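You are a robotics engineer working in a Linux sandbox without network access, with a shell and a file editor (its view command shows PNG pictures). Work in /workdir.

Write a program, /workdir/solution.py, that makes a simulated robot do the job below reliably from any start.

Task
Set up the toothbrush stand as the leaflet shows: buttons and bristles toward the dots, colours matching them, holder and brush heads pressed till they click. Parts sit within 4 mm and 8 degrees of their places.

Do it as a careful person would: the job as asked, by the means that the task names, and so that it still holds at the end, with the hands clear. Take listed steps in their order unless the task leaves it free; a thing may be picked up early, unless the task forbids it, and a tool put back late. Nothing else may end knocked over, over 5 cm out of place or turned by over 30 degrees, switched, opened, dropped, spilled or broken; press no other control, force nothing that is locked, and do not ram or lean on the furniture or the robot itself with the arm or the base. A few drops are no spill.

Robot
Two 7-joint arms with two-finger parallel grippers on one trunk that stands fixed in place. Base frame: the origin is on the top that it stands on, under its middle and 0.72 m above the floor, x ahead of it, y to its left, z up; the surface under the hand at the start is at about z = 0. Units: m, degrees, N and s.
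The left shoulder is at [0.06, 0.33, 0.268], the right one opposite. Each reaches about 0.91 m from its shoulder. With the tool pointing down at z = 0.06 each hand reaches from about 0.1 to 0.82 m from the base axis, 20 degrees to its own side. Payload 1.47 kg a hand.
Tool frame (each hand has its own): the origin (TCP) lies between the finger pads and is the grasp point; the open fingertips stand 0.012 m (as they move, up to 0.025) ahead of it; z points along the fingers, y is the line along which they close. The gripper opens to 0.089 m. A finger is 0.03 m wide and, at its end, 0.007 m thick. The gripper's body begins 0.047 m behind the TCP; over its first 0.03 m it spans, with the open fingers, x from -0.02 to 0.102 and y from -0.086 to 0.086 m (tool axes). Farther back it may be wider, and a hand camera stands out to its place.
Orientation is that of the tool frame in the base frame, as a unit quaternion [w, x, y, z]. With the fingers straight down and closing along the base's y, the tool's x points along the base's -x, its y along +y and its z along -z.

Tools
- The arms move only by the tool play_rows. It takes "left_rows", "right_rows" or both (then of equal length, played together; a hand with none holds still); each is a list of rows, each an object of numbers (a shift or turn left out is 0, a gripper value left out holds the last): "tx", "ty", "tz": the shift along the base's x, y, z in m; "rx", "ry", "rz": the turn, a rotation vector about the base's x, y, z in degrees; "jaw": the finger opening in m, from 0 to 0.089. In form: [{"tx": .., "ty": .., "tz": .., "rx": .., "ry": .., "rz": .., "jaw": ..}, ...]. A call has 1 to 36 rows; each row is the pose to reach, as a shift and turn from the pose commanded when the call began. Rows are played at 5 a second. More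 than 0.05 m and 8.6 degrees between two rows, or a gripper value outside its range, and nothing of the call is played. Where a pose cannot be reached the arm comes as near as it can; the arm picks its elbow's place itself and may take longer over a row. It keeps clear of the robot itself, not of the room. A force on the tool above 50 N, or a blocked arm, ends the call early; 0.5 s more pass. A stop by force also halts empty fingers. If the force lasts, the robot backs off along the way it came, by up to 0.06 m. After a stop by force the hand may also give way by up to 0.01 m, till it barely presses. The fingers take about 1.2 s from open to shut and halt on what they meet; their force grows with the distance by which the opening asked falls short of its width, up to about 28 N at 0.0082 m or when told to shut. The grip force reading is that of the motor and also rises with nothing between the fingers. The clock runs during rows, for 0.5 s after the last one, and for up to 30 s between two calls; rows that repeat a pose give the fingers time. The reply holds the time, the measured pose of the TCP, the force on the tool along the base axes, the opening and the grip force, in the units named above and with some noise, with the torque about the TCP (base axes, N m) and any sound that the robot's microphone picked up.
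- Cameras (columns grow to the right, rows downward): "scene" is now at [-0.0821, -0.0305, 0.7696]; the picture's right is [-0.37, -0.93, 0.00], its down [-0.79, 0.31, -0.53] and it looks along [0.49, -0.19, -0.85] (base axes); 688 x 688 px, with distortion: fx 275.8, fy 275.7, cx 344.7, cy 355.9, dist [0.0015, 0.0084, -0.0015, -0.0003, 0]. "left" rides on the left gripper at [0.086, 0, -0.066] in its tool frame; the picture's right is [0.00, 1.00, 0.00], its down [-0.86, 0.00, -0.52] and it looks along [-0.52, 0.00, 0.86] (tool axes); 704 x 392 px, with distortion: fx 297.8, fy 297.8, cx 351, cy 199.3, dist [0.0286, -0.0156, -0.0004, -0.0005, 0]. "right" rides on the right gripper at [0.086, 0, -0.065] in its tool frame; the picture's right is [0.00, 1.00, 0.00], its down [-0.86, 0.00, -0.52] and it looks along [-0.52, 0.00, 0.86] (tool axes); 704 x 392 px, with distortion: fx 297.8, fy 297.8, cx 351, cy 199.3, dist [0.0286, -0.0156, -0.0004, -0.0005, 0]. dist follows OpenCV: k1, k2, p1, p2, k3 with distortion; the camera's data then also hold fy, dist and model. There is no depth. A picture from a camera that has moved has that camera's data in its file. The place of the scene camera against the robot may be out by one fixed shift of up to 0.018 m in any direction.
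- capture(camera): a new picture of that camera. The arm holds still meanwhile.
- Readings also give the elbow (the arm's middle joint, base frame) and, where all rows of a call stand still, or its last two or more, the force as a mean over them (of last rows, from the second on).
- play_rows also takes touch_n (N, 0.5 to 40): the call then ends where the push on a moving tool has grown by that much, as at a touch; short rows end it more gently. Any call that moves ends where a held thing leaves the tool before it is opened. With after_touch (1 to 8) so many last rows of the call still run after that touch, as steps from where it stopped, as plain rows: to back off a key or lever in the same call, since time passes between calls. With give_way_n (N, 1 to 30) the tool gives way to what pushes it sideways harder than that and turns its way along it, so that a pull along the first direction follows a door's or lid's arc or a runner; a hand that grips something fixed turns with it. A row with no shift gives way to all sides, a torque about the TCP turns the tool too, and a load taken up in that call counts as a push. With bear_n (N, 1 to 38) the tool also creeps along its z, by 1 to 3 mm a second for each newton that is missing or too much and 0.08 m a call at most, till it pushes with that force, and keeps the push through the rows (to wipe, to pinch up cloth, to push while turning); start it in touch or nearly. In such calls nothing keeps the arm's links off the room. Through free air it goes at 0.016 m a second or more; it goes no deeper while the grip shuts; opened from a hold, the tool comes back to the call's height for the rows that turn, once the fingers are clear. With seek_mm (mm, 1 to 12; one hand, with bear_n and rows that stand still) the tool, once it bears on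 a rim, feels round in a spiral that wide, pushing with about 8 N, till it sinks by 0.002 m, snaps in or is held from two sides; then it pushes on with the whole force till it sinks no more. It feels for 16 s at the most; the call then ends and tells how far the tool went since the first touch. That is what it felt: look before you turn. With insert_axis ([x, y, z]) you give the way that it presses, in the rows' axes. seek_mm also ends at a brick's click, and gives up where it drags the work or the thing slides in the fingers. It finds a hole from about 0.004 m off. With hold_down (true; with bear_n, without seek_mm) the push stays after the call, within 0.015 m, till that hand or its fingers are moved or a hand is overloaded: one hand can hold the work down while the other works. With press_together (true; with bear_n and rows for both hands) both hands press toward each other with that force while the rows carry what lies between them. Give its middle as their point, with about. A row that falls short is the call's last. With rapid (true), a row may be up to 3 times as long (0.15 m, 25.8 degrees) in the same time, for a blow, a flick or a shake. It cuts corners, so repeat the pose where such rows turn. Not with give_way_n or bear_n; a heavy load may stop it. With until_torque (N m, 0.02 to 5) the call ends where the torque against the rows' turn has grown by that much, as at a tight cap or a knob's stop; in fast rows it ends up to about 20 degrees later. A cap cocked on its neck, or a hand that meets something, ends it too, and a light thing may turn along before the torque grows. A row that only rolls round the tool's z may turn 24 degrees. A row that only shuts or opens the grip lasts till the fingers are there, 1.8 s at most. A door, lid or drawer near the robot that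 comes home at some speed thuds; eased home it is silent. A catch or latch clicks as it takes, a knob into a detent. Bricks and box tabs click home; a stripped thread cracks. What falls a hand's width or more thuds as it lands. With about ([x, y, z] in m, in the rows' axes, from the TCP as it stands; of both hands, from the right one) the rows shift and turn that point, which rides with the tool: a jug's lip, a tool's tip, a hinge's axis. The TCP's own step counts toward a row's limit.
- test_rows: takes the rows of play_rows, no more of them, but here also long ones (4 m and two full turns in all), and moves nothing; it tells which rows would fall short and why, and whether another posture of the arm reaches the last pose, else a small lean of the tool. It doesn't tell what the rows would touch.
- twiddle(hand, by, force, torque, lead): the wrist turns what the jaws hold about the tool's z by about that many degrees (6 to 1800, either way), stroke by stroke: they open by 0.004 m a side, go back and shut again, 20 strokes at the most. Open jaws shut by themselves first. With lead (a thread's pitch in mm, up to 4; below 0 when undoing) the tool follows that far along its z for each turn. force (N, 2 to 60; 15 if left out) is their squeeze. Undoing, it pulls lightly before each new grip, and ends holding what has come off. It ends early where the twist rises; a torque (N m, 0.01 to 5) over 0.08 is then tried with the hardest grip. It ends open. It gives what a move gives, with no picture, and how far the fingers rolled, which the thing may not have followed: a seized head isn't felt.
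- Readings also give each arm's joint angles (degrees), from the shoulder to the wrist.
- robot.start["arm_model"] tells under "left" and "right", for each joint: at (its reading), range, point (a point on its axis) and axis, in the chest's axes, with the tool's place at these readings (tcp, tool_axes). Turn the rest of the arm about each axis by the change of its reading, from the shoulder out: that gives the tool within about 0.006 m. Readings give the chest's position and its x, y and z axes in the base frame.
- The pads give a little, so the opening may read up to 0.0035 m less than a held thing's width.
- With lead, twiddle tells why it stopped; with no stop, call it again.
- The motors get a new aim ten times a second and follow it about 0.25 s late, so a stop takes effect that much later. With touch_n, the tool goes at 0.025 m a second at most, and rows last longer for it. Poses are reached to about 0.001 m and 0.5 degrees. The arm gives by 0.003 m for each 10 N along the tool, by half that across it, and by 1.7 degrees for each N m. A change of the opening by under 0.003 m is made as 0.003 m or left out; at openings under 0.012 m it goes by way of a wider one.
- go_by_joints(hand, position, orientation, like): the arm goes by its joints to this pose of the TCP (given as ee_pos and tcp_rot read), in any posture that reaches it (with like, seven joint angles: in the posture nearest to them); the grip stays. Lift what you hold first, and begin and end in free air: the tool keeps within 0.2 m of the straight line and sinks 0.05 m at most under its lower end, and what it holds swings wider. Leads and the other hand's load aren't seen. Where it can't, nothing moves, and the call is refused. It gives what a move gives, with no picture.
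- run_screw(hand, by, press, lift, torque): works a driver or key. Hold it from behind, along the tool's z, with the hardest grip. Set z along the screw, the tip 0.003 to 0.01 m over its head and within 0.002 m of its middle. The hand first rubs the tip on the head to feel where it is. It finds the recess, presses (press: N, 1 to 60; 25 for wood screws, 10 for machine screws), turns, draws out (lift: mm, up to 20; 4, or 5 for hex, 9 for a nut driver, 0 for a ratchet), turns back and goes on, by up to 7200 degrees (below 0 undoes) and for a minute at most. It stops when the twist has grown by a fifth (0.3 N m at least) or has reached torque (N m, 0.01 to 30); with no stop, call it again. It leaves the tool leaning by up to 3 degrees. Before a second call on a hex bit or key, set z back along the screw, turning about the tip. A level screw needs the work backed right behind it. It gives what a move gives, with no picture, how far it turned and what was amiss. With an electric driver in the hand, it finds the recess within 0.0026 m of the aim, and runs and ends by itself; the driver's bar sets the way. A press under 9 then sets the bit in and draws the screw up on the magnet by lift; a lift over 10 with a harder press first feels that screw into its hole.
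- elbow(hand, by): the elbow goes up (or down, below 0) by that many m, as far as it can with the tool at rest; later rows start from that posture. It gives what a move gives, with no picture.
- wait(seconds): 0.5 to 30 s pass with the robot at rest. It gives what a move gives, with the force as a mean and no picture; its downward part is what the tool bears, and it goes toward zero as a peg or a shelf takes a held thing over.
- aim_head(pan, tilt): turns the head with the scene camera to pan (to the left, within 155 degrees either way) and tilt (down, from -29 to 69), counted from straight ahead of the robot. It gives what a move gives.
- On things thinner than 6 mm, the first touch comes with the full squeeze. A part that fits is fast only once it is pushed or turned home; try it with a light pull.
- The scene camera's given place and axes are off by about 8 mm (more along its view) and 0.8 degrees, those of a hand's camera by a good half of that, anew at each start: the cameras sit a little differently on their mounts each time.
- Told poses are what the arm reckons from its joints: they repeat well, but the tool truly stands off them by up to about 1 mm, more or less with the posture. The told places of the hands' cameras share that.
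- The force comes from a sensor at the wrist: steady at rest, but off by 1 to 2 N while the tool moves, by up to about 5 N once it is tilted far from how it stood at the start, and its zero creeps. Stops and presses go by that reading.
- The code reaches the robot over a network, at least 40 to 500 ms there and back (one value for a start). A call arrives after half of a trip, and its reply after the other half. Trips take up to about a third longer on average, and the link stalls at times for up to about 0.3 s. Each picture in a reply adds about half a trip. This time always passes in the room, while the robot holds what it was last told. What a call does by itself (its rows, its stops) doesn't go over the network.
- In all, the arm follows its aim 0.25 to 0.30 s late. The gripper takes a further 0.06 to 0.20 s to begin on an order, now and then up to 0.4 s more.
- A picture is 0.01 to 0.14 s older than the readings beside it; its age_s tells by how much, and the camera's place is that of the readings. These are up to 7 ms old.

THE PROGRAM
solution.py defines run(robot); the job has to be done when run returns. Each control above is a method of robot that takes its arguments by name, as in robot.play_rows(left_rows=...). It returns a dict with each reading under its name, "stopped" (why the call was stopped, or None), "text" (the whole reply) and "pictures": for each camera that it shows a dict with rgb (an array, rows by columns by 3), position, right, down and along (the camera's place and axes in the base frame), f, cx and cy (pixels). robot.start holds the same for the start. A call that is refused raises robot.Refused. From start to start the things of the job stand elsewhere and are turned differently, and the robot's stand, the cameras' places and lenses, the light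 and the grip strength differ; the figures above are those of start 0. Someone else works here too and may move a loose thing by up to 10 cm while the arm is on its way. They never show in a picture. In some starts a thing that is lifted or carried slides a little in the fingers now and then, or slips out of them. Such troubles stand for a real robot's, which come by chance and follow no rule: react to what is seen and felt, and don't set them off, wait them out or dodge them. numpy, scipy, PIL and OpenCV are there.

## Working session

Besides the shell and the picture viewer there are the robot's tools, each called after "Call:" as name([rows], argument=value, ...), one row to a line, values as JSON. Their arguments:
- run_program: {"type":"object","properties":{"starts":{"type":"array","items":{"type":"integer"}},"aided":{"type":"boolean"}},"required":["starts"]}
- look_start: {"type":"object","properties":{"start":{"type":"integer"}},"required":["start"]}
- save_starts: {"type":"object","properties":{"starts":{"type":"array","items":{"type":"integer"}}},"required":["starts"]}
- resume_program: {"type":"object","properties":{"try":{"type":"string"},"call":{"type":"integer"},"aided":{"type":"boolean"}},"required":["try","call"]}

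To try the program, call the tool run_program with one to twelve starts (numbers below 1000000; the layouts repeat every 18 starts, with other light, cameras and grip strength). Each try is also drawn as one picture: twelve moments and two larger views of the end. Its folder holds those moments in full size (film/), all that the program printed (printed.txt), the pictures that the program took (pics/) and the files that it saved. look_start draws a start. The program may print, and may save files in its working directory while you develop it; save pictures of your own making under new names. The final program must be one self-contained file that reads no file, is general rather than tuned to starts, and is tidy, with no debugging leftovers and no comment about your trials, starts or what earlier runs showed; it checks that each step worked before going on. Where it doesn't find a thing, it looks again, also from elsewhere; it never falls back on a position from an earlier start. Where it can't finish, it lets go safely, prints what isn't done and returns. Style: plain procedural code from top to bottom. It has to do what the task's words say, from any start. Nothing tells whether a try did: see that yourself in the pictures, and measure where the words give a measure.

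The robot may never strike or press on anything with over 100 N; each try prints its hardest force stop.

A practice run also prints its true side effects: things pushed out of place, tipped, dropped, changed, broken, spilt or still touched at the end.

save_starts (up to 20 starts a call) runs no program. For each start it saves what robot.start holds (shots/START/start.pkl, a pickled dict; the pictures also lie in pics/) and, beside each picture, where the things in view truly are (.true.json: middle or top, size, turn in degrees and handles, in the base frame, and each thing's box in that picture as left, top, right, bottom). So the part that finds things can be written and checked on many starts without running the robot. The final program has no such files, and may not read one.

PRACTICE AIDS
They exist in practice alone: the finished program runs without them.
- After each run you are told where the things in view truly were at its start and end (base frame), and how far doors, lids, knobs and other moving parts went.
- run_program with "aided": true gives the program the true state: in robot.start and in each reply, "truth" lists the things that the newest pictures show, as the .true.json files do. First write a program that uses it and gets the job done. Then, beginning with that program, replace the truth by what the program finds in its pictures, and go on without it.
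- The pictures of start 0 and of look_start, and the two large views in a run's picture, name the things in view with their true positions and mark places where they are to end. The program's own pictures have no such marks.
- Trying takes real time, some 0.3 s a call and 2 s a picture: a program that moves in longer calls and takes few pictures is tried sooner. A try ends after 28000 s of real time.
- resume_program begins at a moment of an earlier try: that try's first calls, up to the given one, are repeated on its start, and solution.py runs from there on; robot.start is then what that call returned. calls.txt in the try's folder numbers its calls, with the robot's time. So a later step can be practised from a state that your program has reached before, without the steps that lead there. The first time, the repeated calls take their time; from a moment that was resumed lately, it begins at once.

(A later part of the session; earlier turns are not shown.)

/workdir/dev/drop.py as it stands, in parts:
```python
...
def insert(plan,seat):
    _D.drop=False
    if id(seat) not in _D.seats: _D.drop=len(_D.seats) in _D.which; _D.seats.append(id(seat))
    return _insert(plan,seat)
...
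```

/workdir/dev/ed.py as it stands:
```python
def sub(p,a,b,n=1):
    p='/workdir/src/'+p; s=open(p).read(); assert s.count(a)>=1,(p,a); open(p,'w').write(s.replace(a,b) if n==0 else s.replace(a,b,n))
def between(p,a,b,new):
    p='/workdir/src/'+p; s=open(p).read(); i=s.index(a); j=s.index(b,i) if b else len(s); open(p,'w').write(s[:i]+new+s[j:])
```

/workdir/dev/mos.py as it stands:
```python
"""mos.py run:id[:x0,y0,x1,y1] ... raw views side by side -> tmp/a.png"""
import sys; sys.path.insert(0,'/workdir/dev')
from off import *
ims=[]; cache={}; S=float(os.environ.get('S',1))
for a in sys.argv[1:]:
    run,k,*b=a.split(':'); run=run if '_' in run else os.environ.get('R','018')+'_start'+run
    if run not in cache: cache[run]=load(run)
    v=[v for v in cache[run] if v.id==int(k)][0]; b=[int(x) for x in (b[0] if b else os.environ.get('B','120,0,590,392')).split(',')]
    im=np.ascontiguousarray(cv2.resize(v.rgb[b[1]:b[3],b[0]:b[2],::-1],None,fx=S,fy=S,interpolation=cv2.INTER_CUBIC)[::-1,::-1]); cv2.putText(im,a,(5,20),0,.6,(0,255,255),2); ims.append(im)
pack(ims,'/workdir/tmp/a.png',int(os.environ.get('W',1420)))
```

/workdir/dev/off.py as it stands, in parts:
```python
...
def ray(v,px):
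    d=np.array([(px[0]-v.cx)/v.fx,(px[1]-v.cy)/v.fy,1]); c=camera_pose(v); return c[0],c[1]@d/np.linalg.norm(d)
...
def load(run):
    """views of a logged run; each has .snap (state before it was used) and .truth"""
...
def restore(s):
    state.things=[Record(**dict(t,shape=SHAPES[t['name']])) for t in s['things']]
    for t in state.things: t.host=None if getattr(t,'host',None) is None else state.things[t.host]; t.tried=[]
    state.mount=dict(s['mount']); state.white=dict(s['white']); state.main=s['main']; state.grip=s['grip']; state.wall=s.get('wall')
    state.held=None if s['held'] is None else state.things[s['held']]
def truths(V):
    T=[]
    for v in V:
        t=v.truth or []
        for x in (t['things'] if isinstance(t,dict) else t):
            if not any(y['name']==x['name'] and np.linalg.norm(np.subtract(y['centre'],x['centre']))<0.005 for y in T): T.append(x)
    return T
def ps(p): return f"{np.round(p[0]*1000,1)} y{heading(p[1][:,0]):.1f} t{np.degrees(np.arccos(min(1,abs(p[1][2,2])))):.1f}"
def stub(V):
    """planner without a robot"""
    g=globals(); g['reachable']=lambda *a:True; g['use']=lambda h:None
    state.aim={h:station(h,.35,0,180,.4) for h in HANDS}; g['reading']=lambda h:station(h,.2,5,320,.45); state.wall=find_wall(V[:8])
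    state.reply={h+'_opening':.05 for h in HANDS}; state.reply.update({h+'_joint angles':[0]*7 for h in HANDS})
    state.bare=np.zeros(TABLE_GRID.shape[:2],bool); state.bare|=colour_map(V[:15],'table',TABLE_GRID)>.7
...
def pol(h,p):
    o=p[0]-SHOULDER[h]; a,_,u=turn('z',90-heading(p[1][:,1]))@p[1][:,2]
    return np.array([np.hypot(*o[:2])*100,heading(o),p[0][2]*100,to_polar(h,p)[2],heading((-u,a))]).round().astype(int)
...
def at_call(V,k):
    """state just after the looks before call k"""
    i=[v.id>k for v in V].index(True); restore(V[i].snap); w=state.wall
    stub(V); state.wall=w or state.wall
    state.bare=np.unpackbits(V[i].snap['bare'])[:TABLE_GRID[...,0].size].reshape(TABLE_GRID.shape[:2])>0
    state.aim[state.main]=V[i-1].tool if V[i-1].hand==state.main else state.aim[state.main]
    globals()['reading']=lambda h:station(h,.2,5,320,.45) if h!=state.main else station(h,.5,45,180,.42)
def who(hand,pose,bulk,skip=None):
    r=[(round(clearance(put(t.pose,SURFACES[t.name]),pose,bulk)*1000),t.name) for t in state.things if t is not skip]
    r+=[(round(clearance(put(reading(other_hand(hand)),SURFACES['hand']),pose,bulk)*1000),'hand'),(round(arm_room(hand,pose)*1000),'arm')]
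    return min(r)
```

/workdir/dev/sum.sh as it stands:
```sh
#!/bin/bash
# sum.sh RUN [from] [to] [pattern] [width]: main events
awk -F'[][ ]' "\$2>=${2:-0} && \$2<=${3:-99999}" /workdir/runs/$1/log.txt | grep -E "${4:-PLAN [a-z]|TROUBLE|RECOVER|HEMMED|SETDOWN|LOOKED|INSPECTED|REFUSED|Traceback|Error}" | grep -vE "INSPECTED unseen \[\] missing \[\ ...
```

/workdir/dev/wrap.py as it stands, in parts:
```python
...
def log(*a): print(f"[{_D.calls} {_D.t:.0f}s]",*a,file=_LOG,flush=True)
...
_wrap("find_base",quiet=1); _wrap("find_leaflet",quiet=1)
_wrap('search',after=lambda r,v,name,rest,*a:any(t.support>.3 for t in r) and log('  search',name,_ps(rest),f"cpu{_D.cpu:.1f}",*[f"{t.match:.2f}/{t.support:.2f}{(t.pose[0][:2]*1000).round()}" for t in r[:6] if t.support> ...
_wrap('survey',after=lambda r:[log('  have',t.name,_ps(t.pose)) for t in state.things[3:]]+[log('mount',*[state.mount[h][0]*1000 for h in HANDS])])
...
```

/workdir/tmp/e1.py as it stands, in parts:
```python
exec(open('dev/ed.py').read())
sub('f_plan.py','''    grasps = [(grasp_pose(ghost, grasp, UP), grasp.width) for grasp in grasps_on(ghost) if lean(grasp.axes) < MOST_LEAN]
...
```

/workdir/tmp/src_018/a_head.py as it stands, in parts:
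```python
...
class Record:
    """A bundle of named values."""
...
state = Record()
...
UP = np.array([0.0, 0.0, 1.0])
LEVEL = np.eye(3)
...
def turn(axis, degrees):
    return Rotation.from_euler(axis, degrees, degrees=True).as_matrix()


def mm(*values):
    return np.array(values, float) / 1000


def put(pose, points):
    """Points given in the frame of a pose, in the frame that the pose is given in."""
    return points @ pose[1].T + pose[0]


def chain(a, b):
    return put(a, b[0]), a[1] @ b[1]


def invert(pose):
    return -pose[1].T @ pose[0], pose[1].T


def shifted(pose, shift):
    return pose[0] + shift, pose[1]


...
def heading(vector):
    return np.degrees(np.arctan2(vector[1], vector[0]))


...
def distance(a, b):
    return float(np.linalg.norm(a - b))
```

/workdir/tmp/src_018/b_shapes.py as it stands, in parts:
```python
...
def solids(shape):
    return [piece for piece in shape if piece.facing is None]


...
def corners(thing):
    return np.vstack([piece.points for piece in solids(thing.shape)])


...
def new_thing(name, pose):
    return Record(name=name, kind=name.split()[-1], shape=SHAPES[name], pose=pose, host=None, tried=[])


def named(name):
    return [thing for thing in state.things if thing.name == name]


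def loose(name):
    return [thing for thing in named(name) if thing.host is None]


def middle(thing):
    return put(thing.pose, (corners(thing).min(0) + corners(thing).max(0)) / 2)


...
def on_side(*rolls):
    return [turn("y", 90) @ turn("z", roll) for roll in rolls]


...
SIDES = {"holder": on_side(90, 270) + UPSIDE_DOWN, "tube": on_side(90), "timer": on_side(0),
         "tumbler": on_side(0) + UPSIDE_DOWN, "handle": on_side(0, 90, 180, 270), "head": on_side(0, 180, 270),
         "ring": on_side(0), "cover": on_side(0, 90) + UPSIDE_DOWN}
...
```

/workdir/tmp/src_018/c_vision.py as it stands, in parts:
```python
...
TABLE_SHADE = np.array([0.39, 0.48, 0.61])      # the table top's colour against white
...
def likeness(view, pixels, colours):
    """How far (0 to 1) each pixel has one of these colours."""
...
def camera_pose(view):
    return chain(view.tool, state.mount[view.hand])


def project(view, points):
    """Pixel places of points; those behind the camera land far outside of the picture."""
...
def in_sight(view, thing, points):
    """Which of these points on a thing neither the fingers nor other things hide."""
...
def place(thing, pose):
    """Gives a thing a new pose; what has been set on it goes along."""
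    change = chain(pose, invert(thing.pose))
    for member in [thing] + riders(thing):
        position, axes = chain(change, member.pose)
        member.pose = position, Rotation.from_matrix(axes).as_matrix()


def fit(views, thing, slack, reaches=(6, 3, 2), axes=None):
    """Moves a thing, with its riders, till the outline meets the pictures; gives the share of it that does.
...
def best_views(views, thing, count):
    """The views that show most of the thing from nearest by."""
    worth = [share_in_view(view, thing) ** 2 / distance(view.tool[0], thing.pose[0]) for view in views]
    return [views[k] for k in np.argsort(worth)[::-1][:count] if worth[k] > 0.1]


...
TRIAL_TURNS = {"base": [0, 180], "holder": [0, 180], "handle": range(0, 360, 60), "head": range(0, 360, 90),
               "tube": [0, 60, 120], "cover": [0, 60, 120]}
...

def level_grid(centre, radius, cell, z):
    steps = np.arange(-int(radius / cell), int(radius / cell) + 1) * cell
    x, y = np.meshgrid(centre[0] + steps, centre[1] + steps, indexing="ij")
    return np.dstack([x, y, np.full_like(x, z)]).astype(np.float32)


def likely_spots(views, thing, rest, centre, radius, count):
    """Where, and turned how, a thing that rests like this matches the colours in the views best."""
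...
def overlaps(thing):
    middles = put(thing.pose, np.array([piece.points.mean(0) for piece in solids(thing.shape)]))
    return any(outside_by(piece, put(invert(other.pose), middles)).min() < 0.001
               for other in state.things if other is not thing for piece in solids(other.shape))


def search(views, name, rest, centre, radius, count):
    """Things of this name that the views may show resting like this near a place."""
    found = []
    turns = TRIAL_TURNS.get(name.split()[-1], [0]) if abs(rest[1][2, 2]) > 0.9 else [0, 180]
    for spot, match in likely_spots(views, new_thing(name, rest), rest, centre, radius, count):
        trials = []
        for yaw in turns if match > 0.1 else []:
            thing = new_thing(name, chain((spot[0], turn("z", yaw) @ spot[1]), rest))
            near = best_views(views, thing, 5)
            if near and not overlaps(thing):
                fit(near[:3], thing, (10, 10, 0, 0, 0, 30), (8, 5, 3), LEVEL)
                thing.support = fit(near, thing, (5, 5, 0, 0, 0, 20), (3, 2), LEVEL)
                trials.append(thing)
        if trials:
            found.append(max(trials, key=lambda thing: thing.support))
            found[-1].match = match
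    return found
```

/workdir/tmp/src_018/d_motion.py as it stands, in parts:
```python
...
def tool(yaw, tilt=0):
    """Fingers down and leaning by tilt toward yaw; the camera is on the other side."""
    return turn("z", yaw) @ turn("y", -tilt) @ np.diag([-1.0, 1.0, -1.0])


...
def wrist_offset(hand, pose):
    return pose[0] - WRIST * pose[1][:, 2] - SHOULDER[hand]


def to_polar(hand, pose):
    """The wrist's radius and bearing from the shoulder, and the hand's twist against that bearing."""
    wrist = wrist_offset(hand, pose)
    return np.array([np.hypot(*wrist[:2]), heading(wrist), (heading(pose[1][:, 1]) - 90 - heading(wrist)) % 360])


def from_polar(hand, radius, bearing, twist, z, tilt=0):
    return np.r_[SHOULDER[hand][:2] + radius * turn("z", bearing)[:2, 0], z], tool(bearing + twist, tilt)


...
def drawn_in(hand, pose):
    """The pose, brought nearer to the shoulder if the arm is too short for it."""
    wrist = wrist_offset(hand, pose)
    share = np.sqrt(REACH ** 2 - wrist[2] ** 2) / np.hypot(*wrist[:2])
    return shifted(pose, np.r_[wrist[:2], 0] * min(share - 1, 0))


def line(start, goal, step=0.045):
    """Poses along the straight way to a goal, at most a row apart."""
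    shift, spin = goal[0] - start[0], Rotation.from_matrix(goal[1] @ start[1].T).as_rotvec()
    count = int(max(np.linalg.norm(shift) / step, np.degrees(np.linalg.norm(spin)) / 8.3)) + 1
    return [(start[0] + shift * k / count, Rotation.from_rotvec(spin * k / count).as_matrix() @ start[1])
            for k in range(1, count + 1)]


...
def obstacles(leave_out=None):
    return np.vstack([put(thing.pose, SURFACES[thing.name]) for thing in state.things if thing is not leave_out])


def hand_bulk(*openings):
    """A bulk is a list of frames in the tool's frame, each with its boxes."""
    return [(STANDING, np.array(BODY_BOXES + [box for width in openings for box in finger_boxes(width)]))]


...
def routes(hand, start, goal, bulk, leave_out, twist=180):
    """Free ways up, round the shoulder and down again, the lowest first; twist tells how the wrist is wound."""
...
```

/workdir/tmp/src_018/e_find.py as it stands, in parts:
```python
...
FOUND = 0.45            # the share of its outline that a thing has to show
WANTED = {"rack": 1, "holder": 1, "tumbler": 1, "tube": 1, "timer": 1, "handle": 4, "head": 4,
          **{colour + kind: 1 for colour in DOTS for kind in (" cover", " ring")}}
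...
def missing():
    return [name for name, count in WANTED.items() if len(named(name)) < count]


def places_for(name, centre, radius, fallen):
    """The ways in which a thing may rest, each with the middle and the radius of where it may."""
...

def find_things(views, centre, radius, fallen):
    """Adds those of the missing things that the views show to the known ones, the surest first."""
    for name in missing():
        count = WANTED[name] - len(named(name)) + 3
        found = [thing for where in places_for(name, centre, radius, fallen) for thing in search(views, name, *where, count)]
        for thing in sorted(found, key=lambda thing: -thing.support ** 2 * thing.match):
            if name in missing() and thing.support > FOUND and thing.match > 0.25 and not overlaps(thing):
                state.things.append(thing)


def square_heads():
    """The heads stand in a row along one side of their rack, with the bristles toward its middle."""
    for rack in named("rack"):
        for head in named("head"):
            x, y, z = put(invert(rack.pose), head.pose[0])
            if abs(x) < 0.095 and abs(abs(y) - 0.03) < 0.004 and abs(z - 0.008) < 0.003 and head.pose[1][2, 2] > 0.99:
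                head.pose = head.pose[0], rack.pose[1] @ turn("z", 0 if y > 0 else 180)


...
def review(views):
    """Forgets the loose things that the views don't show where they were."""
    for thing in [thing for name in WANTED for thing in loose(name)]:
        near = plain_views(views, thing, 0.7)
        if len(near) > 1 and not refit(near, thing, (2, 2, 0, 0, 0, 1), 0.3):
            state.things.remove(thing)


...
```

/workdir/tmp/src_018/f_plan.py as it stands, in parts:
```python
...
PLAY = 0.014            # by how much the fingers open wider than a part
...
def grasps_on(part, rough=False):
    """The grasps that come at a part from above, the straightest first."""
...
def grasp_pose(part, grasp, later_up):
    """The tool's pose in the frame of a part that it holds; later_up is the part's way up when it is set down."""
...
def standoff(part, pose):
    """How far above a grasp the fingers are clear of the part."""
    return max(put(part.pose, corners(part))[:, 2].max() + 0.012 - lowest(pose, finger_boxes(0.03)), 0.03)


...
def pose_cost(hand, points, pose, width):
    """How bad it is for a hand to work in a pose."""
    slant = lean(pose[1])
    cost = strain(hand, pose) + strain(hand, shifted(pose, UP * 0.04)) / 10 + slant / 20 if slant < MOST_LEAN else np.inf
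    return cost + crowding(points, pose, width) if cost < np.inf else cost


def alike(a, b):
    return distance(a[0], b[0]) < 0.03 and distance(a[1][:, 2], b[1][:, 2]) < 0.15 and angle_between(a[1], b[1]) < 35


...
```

View /workdir/tmp/a.png

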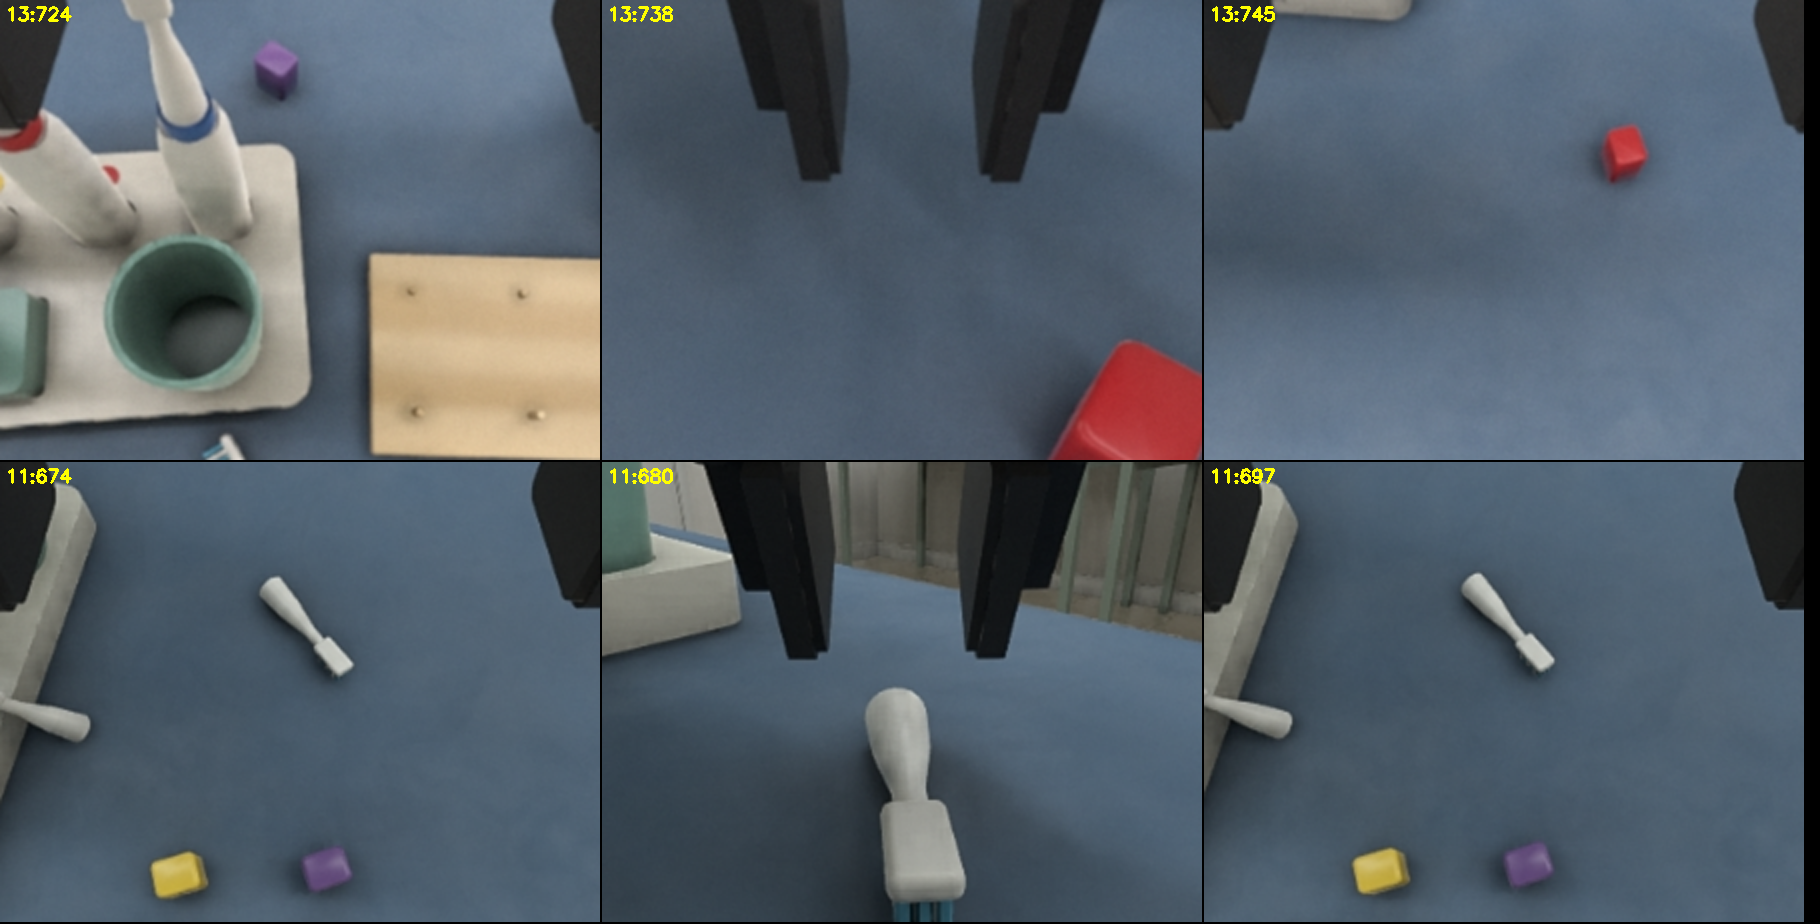

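```bash
cd /workdir; S=5 W=1800 python dev/mos.py 4:172:290,240,390,350 4:167:280,180,420,320 9:123:345,280,425,365 9:135:280,150,430,330; cat > tmp/t31.py <<'EOF'
import sys,time; sys.path.insert(0,'dev')
from off import *
V=load('018_start1'); restore(V[-1].snap); stub(V); state.wall=V[-1].snap['wall']
part=state.held; part.pose=(mm(180,-75,0),turn('z',15)); state.held=None
start=(mm(185.4,-92.3,178.2),V[-1].tool[1]); h='left'
print(pol(h,start),to_polar(h,start),np.linalg.norm(wrist_offset(h,start)))
bulk=hand_bulk(.043,.089)
print(who(h,start,bulk))
e=to_polar(h,start)
for z in (.2,.3,.4):
  for r in (e[0],.3,.2):
    level=drawn_in(h,from_polar(h,r,e[1],e[2],z)); top=drawn_in(h,shifted(start,UP*min(.04,z-start[0][2])))
    print(z,round(r,2),who(h,level,bulk),[who(h,p,bulk) for p in line(top,level,.05)][::2])
EOF
python tmp/t31.py; for f in runs/01[4578]_start*/log.txt; do grep -B400 "held thing left" $f | awk -v f=$f '/TAKE/{t=$0} /INSERT|SETDOWN/{i=$0} /held thing left/{print substr(f,6,12),substr(t,1,34),"|",substr(i,1,14),"|",substr($0,1,50)}'; done
```

```text
[ 44 -73  18 179  60] [  0.6568 -73.836  179.1031] 0.657725524581175
(25, 'handle')
0.2 0.66 (0, 'hand') [(0, 'hand'), (0, 'hand'), (0, 'hand'), (0, 'hand')]
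0.2 0.3 (50, 'base') [(0, 'hand'), (10, 'hand'), (50, 'base'), (50, 'base')]
0.2 0.2 (50, 'base') [(0, 'hand'), (46, 'hand'), (50, 'base'), (50, 'base')]
0.3 0.66 (0, 'hand') [(0, 'hand'), (0, 'hand'), (0, 'hand'), (0, 'hand')]
0.3 0.3 (50, 'base') [(0, 'hand'), (0, 'hand'), (50, 'base'), (50, 'base')]
0.3 0.2 (50, 'base') [(0, 'hand'), (33, 'hand'), (50, 'base'), (50, 'base')]
0.4 0.66 (0, 'hand') [(0, 'hand'), (0, 'hand'), (0, 'hand'), (0, 'hand')]
0.4 0.3 (50, 'base') [(0, 'hand'), (0, 'hand'), (50, 'base'), (50, 'base')]
0.4 0.2 (50, 'base') [(0, 'hand'), (26, 'hand'), (50, 'base'), (50, 'base')]
014_start14/ [54 118s] TAKE holder [ 272.  -428 |  | [61 130s]   r n8  [ 271.6 -427.7   76.5] F [-0.2, 
015_start2/l [235 487s] TAKE handle [259.8  82. | [243 504s] INS | [245 508s]   l n24  [330.1 162.8 286.5] F [-0.8, 0
015_start4/l [585 1109s] TAKE purple cover [672 | [593 1124s] IN | [595 1128s]   l n23  [545.  299.2 266.9] F [0.6, 0
015_start4/l [608 1148s] TAKE purple cover [605 | [616 1167s] IN | [618 1171s]   l n21  [439.4 271.2 267.7] F [0.2, -
015_start7/l [226 375s] TAKE handle [155.1  79. | [234 392s] INS | [236 396s]   l n20  [213.4 108.3 266.6] F [0.1, 0.
017_start3/l [460 915s] TAKE blue ring [ 503.5  | [433 860s] INS | [468 936s]   r n8  [ 504.  -230.7   56.2] F [-0.7,
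017_start7/l [278 418s] TAKE tumbler [206.2 -13 | [288 436s] INS | [290 438s]   l n12  [319.8  55.1 275.8] F [0.1, -0
017_start7/l [1270 2108s] TAKE handle [278.7  7 | [1279 2129s] S | [1281 2131s]   l n7  [181.2  56.  154.5] F [-0.4, 
017_start7/l [2048 3376s] TAKE handle [279.   7 | [2057 3397s] S | [2059 3399s]   l n7  [179.7  55.6 162.5] F [0.8, -
017_start7/l [2078 3427s] TAKE handle [270.4  8 | [2057 3397s] S | [2087 3456s]   l n8  [185.9  58.2  57.3] F [0.5, -
018_start4/l [342 612s] TAKE tube [419.3 674.   | [351 629s] INS | [353 632s]   l n14  [425.5 540.  172.3] F [0.4, 0.
018_start7/l [736 1137s] TAKE red cover [244.9  | [746 1155s] IN | [748 1159s]   l n15  [257.2 297.8 270.4] F [-0.6, 
```

View /workdir/tmp/a.png

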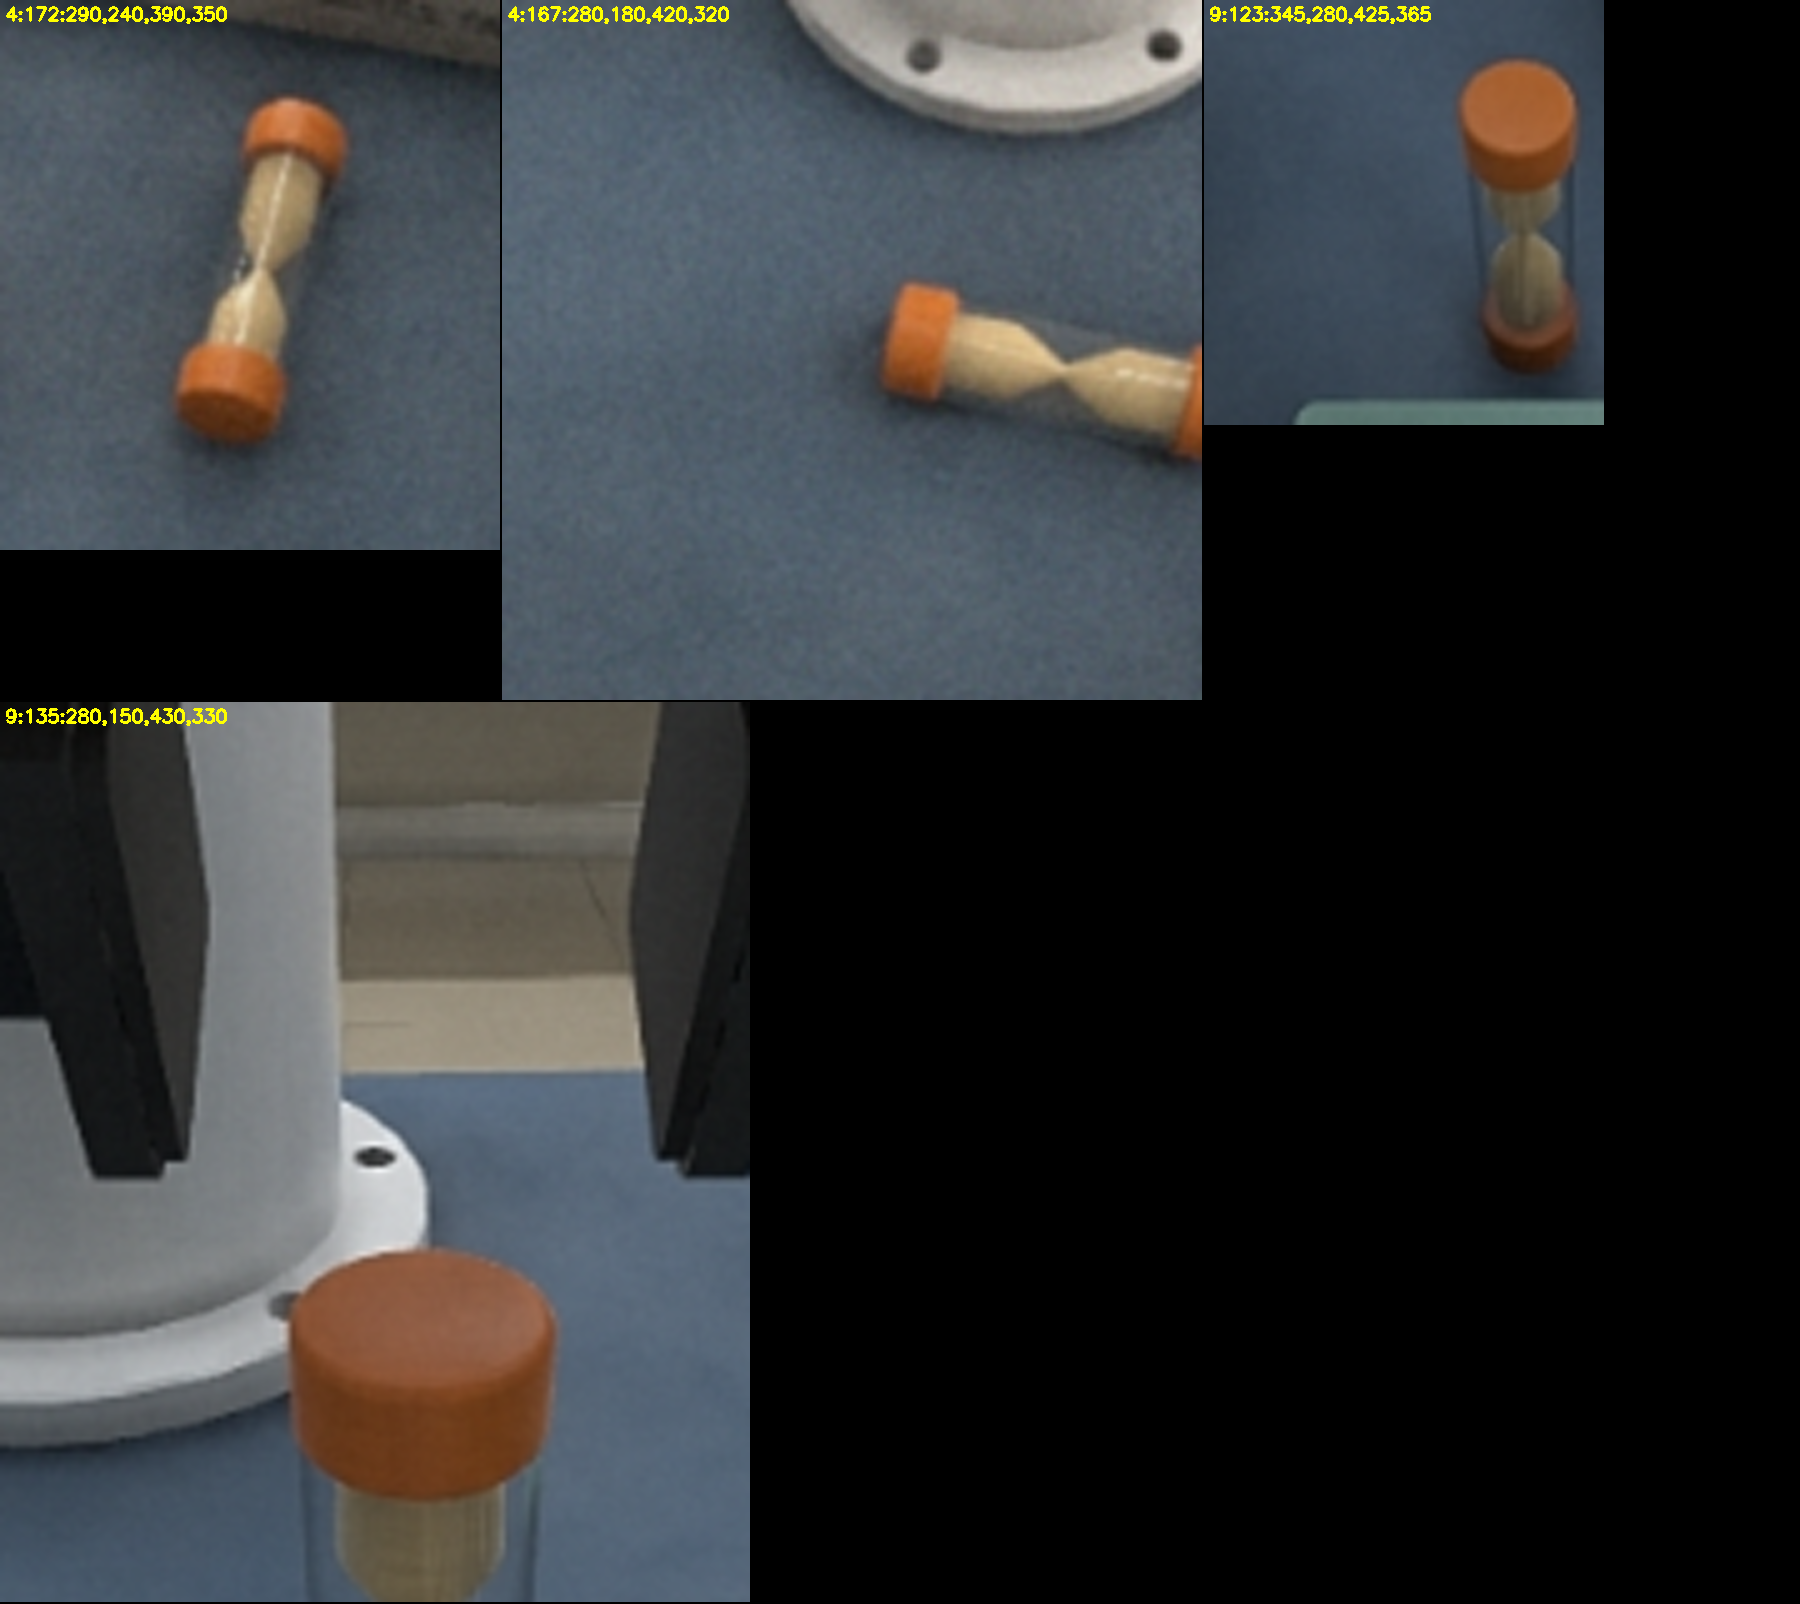

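```bash
cd /workdir; dev/sum.sh 018_start4 176 191 'test|PLAN' 170; dev/sum.sh 018_start7 764 767 'test|PLAN [a-z]' 170; cat > tmp/t32.py <<'EOF'
import sys,time; sys.path.insert(0,'dev')
from off import *
for run,k,name in (('018_start4',176,'timer'),('018_start7',764,'red cover')):
    V=load(run); at_call(V,k); part=loose(name)[0]; print(ps(part.pose))
    pts=obstacles(part); seen=[]
    for g in grasps_on(part,True):
        pose=grasp_pose(part,g,UP); pick=chain(part.pose,pose)
        c=pose_cost('left',pts,pick,g.width)
        if c<np.inf and not any(alike(pick,s) for s in seen):
            seen.append(pick); above=shifted(pick,UP*standoff(part,pick))
            print(round(c,1),pol('left',pick),'routes',len(list(islice(routes('left',state.aim['left'],above,hand_bulk(g.width+PLAY),None),3))))
EOF
python tmp/t32.py
```

```text
[176 302s] PLAN [] 0 None
[176 302s] PLAN [] 0 None
[176 302s] PLAN [] 0 None
[177 302s] test (row 8: the arm would meet the robot's body; short by 0.017 m and 4.0 degrees; no clear posture reaches the last pose from here)
[178 302s] test (row 8: the arm would meet the robot's body; short by 0.017 m and 4.0 degrees; no clear posture reaches the last pose from here)
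[179 302s] test (row 8: the arm would meet the robot's body; short by 0.015 m and 3.0 degrees; no clear posture reaches the last pose from here)
[179 302s] PLAN timer 96 None
[188 323s] PLAN timer 2 None
[188 323s] PLAN timer 345 None
[188 323s] PLAN [] 0 None
[188 323s] PLAN [] 0 None
[188 323s] PLAN [] 0 None
[189 323s] test (row 12: the arm would meet the robot's body; short by 0.018 m and 4.0 degrees; no clear posture reaches the last pose from here)
[190 323s] test (row 12: the arm would meet the robot's body; short by 0.016 m and 3.0 degrees; no clear posture reaches the last pose from here)
[191 323s] test (row 12: the arm would meet the robot's body; short by 0.015 m and 3.0 degrees; no clear posture reaches the last pose from here)
[191 323s] PLAN timer 96 None
[191 323s] PLAN timer 2 None
[191 323s] PLAN timer 345 None
[765 1185s] test (row 12: the arm would meet the robot's body; short by 0.035 m and 0.0 degrees; another posture of the arm reaches the last pose)
[766 1185s] test (row 12: the arm would meet the robot's body; short by 0.036 m and 0.0 degrees; another posture of the arm reaches the last pose)
[767 1185s] test (row 12: the arm would meet the robot's body; short by 0.04 m and 0.0 degrees; another posture of the arm reaches the last pose)
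[767 1185s] PLAN red cover 54 None
[196.2 291.7  11.3] y-135.5 t90.0
6.4 [ 12 -36   3  33 -42] routes 3
4.6 [ 12 -37   3  29 -54] routes 3
[101.6 432.4   8.2] y-24.7 t90.0
```

```bash
cd /workdir; B=0,0,704,392 S=.66 python dev/mos.py 13:719 13:724 13:729 13:745 13:750 13:755 11:586 11:590 11:595; python - <<'EOF'
import sys; sys.path.insert(0,'dev')
from off import *
for run,a,b in (('018_start13',712,770),('018_start11',575,625)):
    V=load(run)
    for v in V:
        if a<v.id<b:
            t=v.truth or []; t=t['things'] if isinstance(t,dict) else t
            print(v.id,[(np.round(np.array(x['centre'])*1000).astype(int).tolist(),x['yaw']) for x in t if 'head' in x['name'] and x['centre'][2]<.1])
EOF
```

```text
719 []
724 []
729 []
738 []
745 []
750 []
755 []
762 []
766 []
576 []
586 []
590 []
595 []
602 []
610 []
614 []
619 []
```

View /workdir/tmp/a.png

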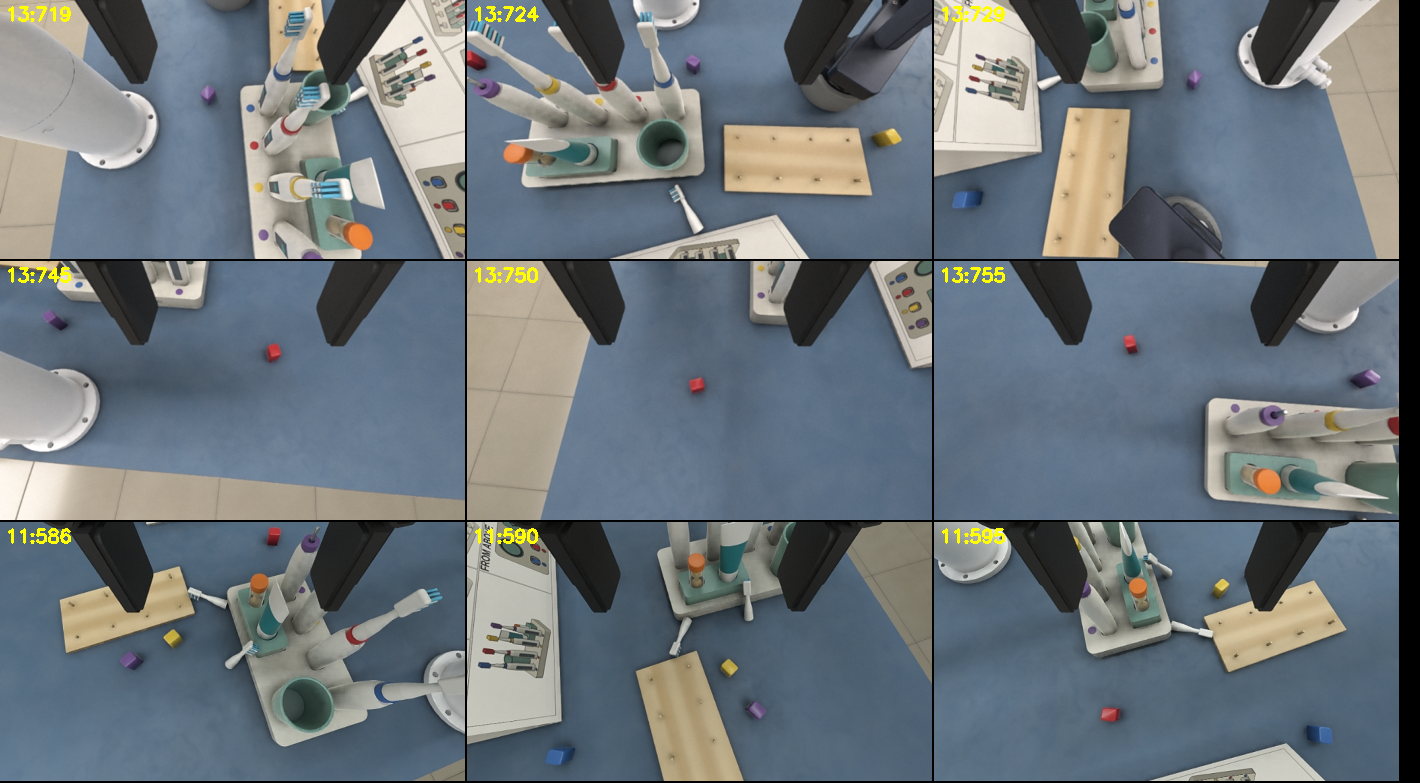

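```bash
cd /workdir; cat > tmp/e2.py <<'EOF'
exec(open('dev/ed.py').read())
sub('b_shapes.py','"head": on_side(0, 180, 270)','"head": on_side(0, 90, 180, 270)')
sub('c_vision.py','''def level_grid(''','''def without_known(view):
    """The view with the known things painted over, as far as its pixels have their colours."""
    rgb, eye = view.rgb.copy(), invert(camera_pose(view))
    for thing in state.things:
        for piece in solids(thing.shape) if put(eye, put(thing.pose, corners(thing)))[:, 2].min() > 0 else []:
            outline = cv2.convexHull(np.round(project(view, put(thing.pose, piece.points))).astype(np.int32))
            covered = cv2.dilate(cv2.fillConvexPoly(np.zeros_like(view.free), outline, 1), np.ones((3, 3), np.uint8)) > 0
            if piece.colours not in ("", "any"):
                covered[covered] = likeness(view, view.rgb[covered], piece.colours) > 0.3
            rgb[covered & (thing.kind in WANTED_KINDS or piece.colours != "")] = TABLE_SHADE * state.white[view.hand]
    return Record(**dict(view.__dict__, rgb=rgb))


def level_grid(''')
sub('c_vision.py','''            rgb[covered & (thing.kind in WANTED_KINDS or piece.colours != "")] = TABLE_SHADE * state.white[view.hand]''','''            rgb[covered] = TABLE_SHADE * state.white[view.hand]''')
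sub('c_vision.py','''            if piece.colours not in ("", "any"):
                covered[covered] = likeness(view, view.rgb[covered], piece.colours) > 0.3
''','''            covered[covered] = likeness(view, view.rgb[covered], piece.colours.replace("any", "") or "white") > 0.3
''')
between('c_vision.py','def search(','','''def evidence(views, thing):
    """Up to 1, as far as more than one view has the thing in plain sight."""
    points = put(thing.pose, corners(thing)[::3])
    return min(sum(in_sight(view, thing, points).mean() for view in views) / 1.4, 1)


def search(views, painted, name, rest, centre, radius, count):
    """Things of this name that the views may show resting like this near a place."""
    found = []
    turns = TRIAL_TURNS.get(name.split()[-1], [0]) if abs(rest[1][2, 2]) > 0.9 else [0, 180]
    for spot, match in likely_spots(painted, new_thing(name, rest), rest, centre, radius, count):
        trials = []
        for yaw in turns if match > 0.1 else []:
            thing = new_thing(name, chain((spot[0], turn("z", yaw) @ spot[1]), rest))
            near = best_views(views, thing, 5)
            if near and not overlaps(thing):
                fit(near[:3], thing, (10, 10, 0, 0, 0, 30), (8, 5, 3), LEVEL)
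                thing.support = fit(near, thing, (5, 5, 0, 0, 0, 20), (3, 2), LEVEL) * evidence(near, thing)
                trials.append(thing)
        if trials:
            found.append(max(trials, key=lambda thing: thing.support))
            found[-1].match = match
    return found


def propped(views, lying):
    """The same thing with leave to lean on others; its support counts a little less for that freedom."""
    thing, near = new_thing(lying.name, lying.pose), best_views(views, lying, 5)
    for reaches in ((12, 9, 7, 5), (5, 4, 3), (3, 2, 2)):
        support = fit(near, thing, (10, 10, 10, 15, 15, 15), reaches)
    height = put(thing.pose, corners(thing))[:, 2].min()
    thing.support = (support * evidence(near, thing) - 0.12) * (-0.003 < height < 0.05)
    thing.match = lying.match
    return thing
''')
between('e_find.py','def find_things(','def square_heads','''def find_things(views, centre, radius, fallen, least=FOUND):
    """Adds those of the missing things that the views show to the known ones, the surest first."""
    def sureness(thing):
        return -thing.support ** 2 * thing.match

    painted = [without_known(view) for view in views] if missing() else []
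    for name in missing():
        count = WANTED[name] - len(named(name)) + 3
        found = [thing for where in places_for(name, centre, radius, fallen)
                 for thing in search(views, painted, name, *where, count)]
        found += [propped(views, thing) for thing in sorted(found, key=sureness)[:3 * count * fallen] if thing.support < 0.8]
        for thing in sorted(found, key=sureness):
            if name in missing() and thing.support > least and thing.match > 0.15 and not overlaps(thing):
                state.things.append(thing)


''')
EOF
python tmp/e2.py; sed -i 's/lambda r,v,name,rest,\*a:any/lambda r,v,_,name,rest,*a:any/' dev/wrap.py
cat > tmp/t33.py <<'EOF'
"""offline: find the dropped part again after each drop"""
import sys,time,re; sys.path.insert(0,'dev')
from off import *
def tr(V,a,b,kind):
    key={'ring':'ring','cover':'cover','tube':'tube','timer':'timer','tumbler':'tumbler','handle':'handle','head':'head','holder':'holder'}[kind]
    return [x for x in truths([v for v in V if a<v.id<=b]) if key in x['name']]
for run in sys.argv[1:]:
    V=load(run); L=open(f'runs/{run}/log.txt').read().split('\n')
    for i,l in enumerate(L):
        if 'FORCED DROP' in l or 'held thing left' in l:
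            a=int(l[1:].split()[0]); b=next((int(x[1:].split()[0]) for x in L[i:] if 'review:' in x),None)
            W=[v for v in V if b and a<v.id<=b]
            if not W: continue
            restore(W[-1].snap); t=time.time(); review(W); want=missing(); n=len(state.things)
            centre=np.mean([ray(v,(v.cx,v.cy+50))[0]+ray(v,(v.cx,v.cy+50))[1]*.35 for v in W],0)*[1,1,0]
            find_things(W,centre,.3,True,.3)
            out=[]
            for th in state.things[n:]:
                T=tr(V,a,b,th.kind); e=min([distance(middle(th),np.array(x['centre'])) for x in T],default=9)
                out.append(f"{th.name} s{th.support:.2f} m{th.match:.2f} {(middle(th)*1000).round()} t{np.degrees(np.arccos(th.pose[1][2,2])):.0f} roll{heading(th.pose[1][2]):.0f} err{min(e*1000,99):.0f}")
            print(run[4:],a,len(W),'|',' | '.join(out),'MISSING' if missing() else '',missing() or '',f'{time.time()-t:.0f}s',flush=True)
EOF
(python tmp/t33.py 018_start{1,4,6,7,9,11} > tmp/o1.txt 2>&1 &) ; python tmp/t33.py 018_start{12,13,15,16,17} 017_start3 > tmp/o2.txt 2>&1; sleep 20; cat tmp/o1.txt tmp/o2.txt | sed 's/  */ /g' | cut -c1-200
```

```text
start1 337 3 | handle s0.95 m0.74 [194. 38. 12.] t90 roll90 err0 8s
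start4 158 3 | timer s0.91 m0.65 [169. 266. 11.] t90 roll180 err2 2s
start4 209 3 | tube s0.74 m0.62 [162. 106. 11.] t96 roll101 err2 2s
start4 353 3 | tube s0.78 m0.35 [428. 619. 56.] t0 roll136 err2 2s
start6 217 3 | tumbler s0.95 m0.62 [ 251. -101. 27.] t87 roll180 err1 2s
start6 459 3 | blue ring s0.92 m0.56 [553. 429. 12.] t0 roll-59 err0 1s
start6 674 3 | head s0.78 m0.47 [261. 343. 34.] t0 roll80 err99 6s
start7 592 3 | head s0.67 m0.41 [614. 419. 42.] t0 roll141 err99 9s
start7 715 3 | red cover s0.96 m0.81 [245. 407. 13.] t0 roll122 err0 4s
start7 748 3 | red cover s1.00 m0.83 [104. 420. 8.] t90 roll180 err0 3s
start7 784 3 | yellow cover s0.92 m0.79 [520. 207. 8.] t90 roll-180 err1 3s
start9 110 3 | holder s0.87 m0.60 [269. 291. 32.] t165 roll-23 err99 7s
start11 499 3 | MISSING ['head'] 11s
start11 578 3 | head s0.80 m0.75 [486. 371. 12.] t80 roll73 err99 MISSING ['head'] 18s
start12 293 3 | tumbler s0.91 m0.48 [ 523. -392. 37.] t0 roll-32 err1 | handle s0.99 m0.72 [ 398. -367. 12.] t90 roll90 err1 | yellow ring s0.82 m0.80 [ 342. -294. 4.] t0 roll-154 err0 9s
start12 403 3 | handle s0.93 m0.66 [ 465. -409. 12.] t90 roll90 err0 | handle s0.91 m0.63 [ 395. -361. 12.] t90 roll90 err1 9s
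start13 402 3 | handle s0.95 m0.50 [ 479. -472. 70.] t0 roll-61 err0 3s
start13 711 3 | head s0.78 m0.55 [307. -50. 8.] t86 roll90 err99 6s
start15 375 3 | blue ring s0.98 m0.64 [209. -77. 12.] t0 roll22 err1 1s
start15 430 3 | red ring s0.90 m0.86 [106. -86. 4.] t0 roll-62 err1 2s
start15 820 3 | yellow cover s0.92 m0.81 [ 73. -132. 13.] t0 roll-44 err0 4s
/workdir/tmp/t33.py:20: RuntimeWarning: invalid value encountered in arccos
 out.append(f"{th.name} s{th.support:.2f} m{th.match:.2f} {(middle(th)*1000).round()} t{np.degrees(np.arccos(th.pose[1][2,2])):.0f} roll{heading(th.pose[1][2]):.0f} err{min(e*1000,99):.0f}")
start16 357 3 | handle s0.95 m0.54 [301. 79. 70.] tnan roll-166 err0 4s
start16 479 3 | yellow ring s0.86 m0.72 [479. 346. 4.] t0 roll-71 err1 1s
start16 643 3 | head s0.80 m0.48 [452. 571. 34.] t0 roll154 err99 9s
start17 111 3 | holder s0.94 m0.58 [235. 326. 18.] tnan roll-178 err99 7s
start17 254 3 | tumbler s0.82 m0.63 [438. 119. 27.] t87 roll180 err1 4s
start3 468 4 | blue ring s0.91 m0.89 [ 504. -231. 4.] t0 roll-140 err0 1s
```

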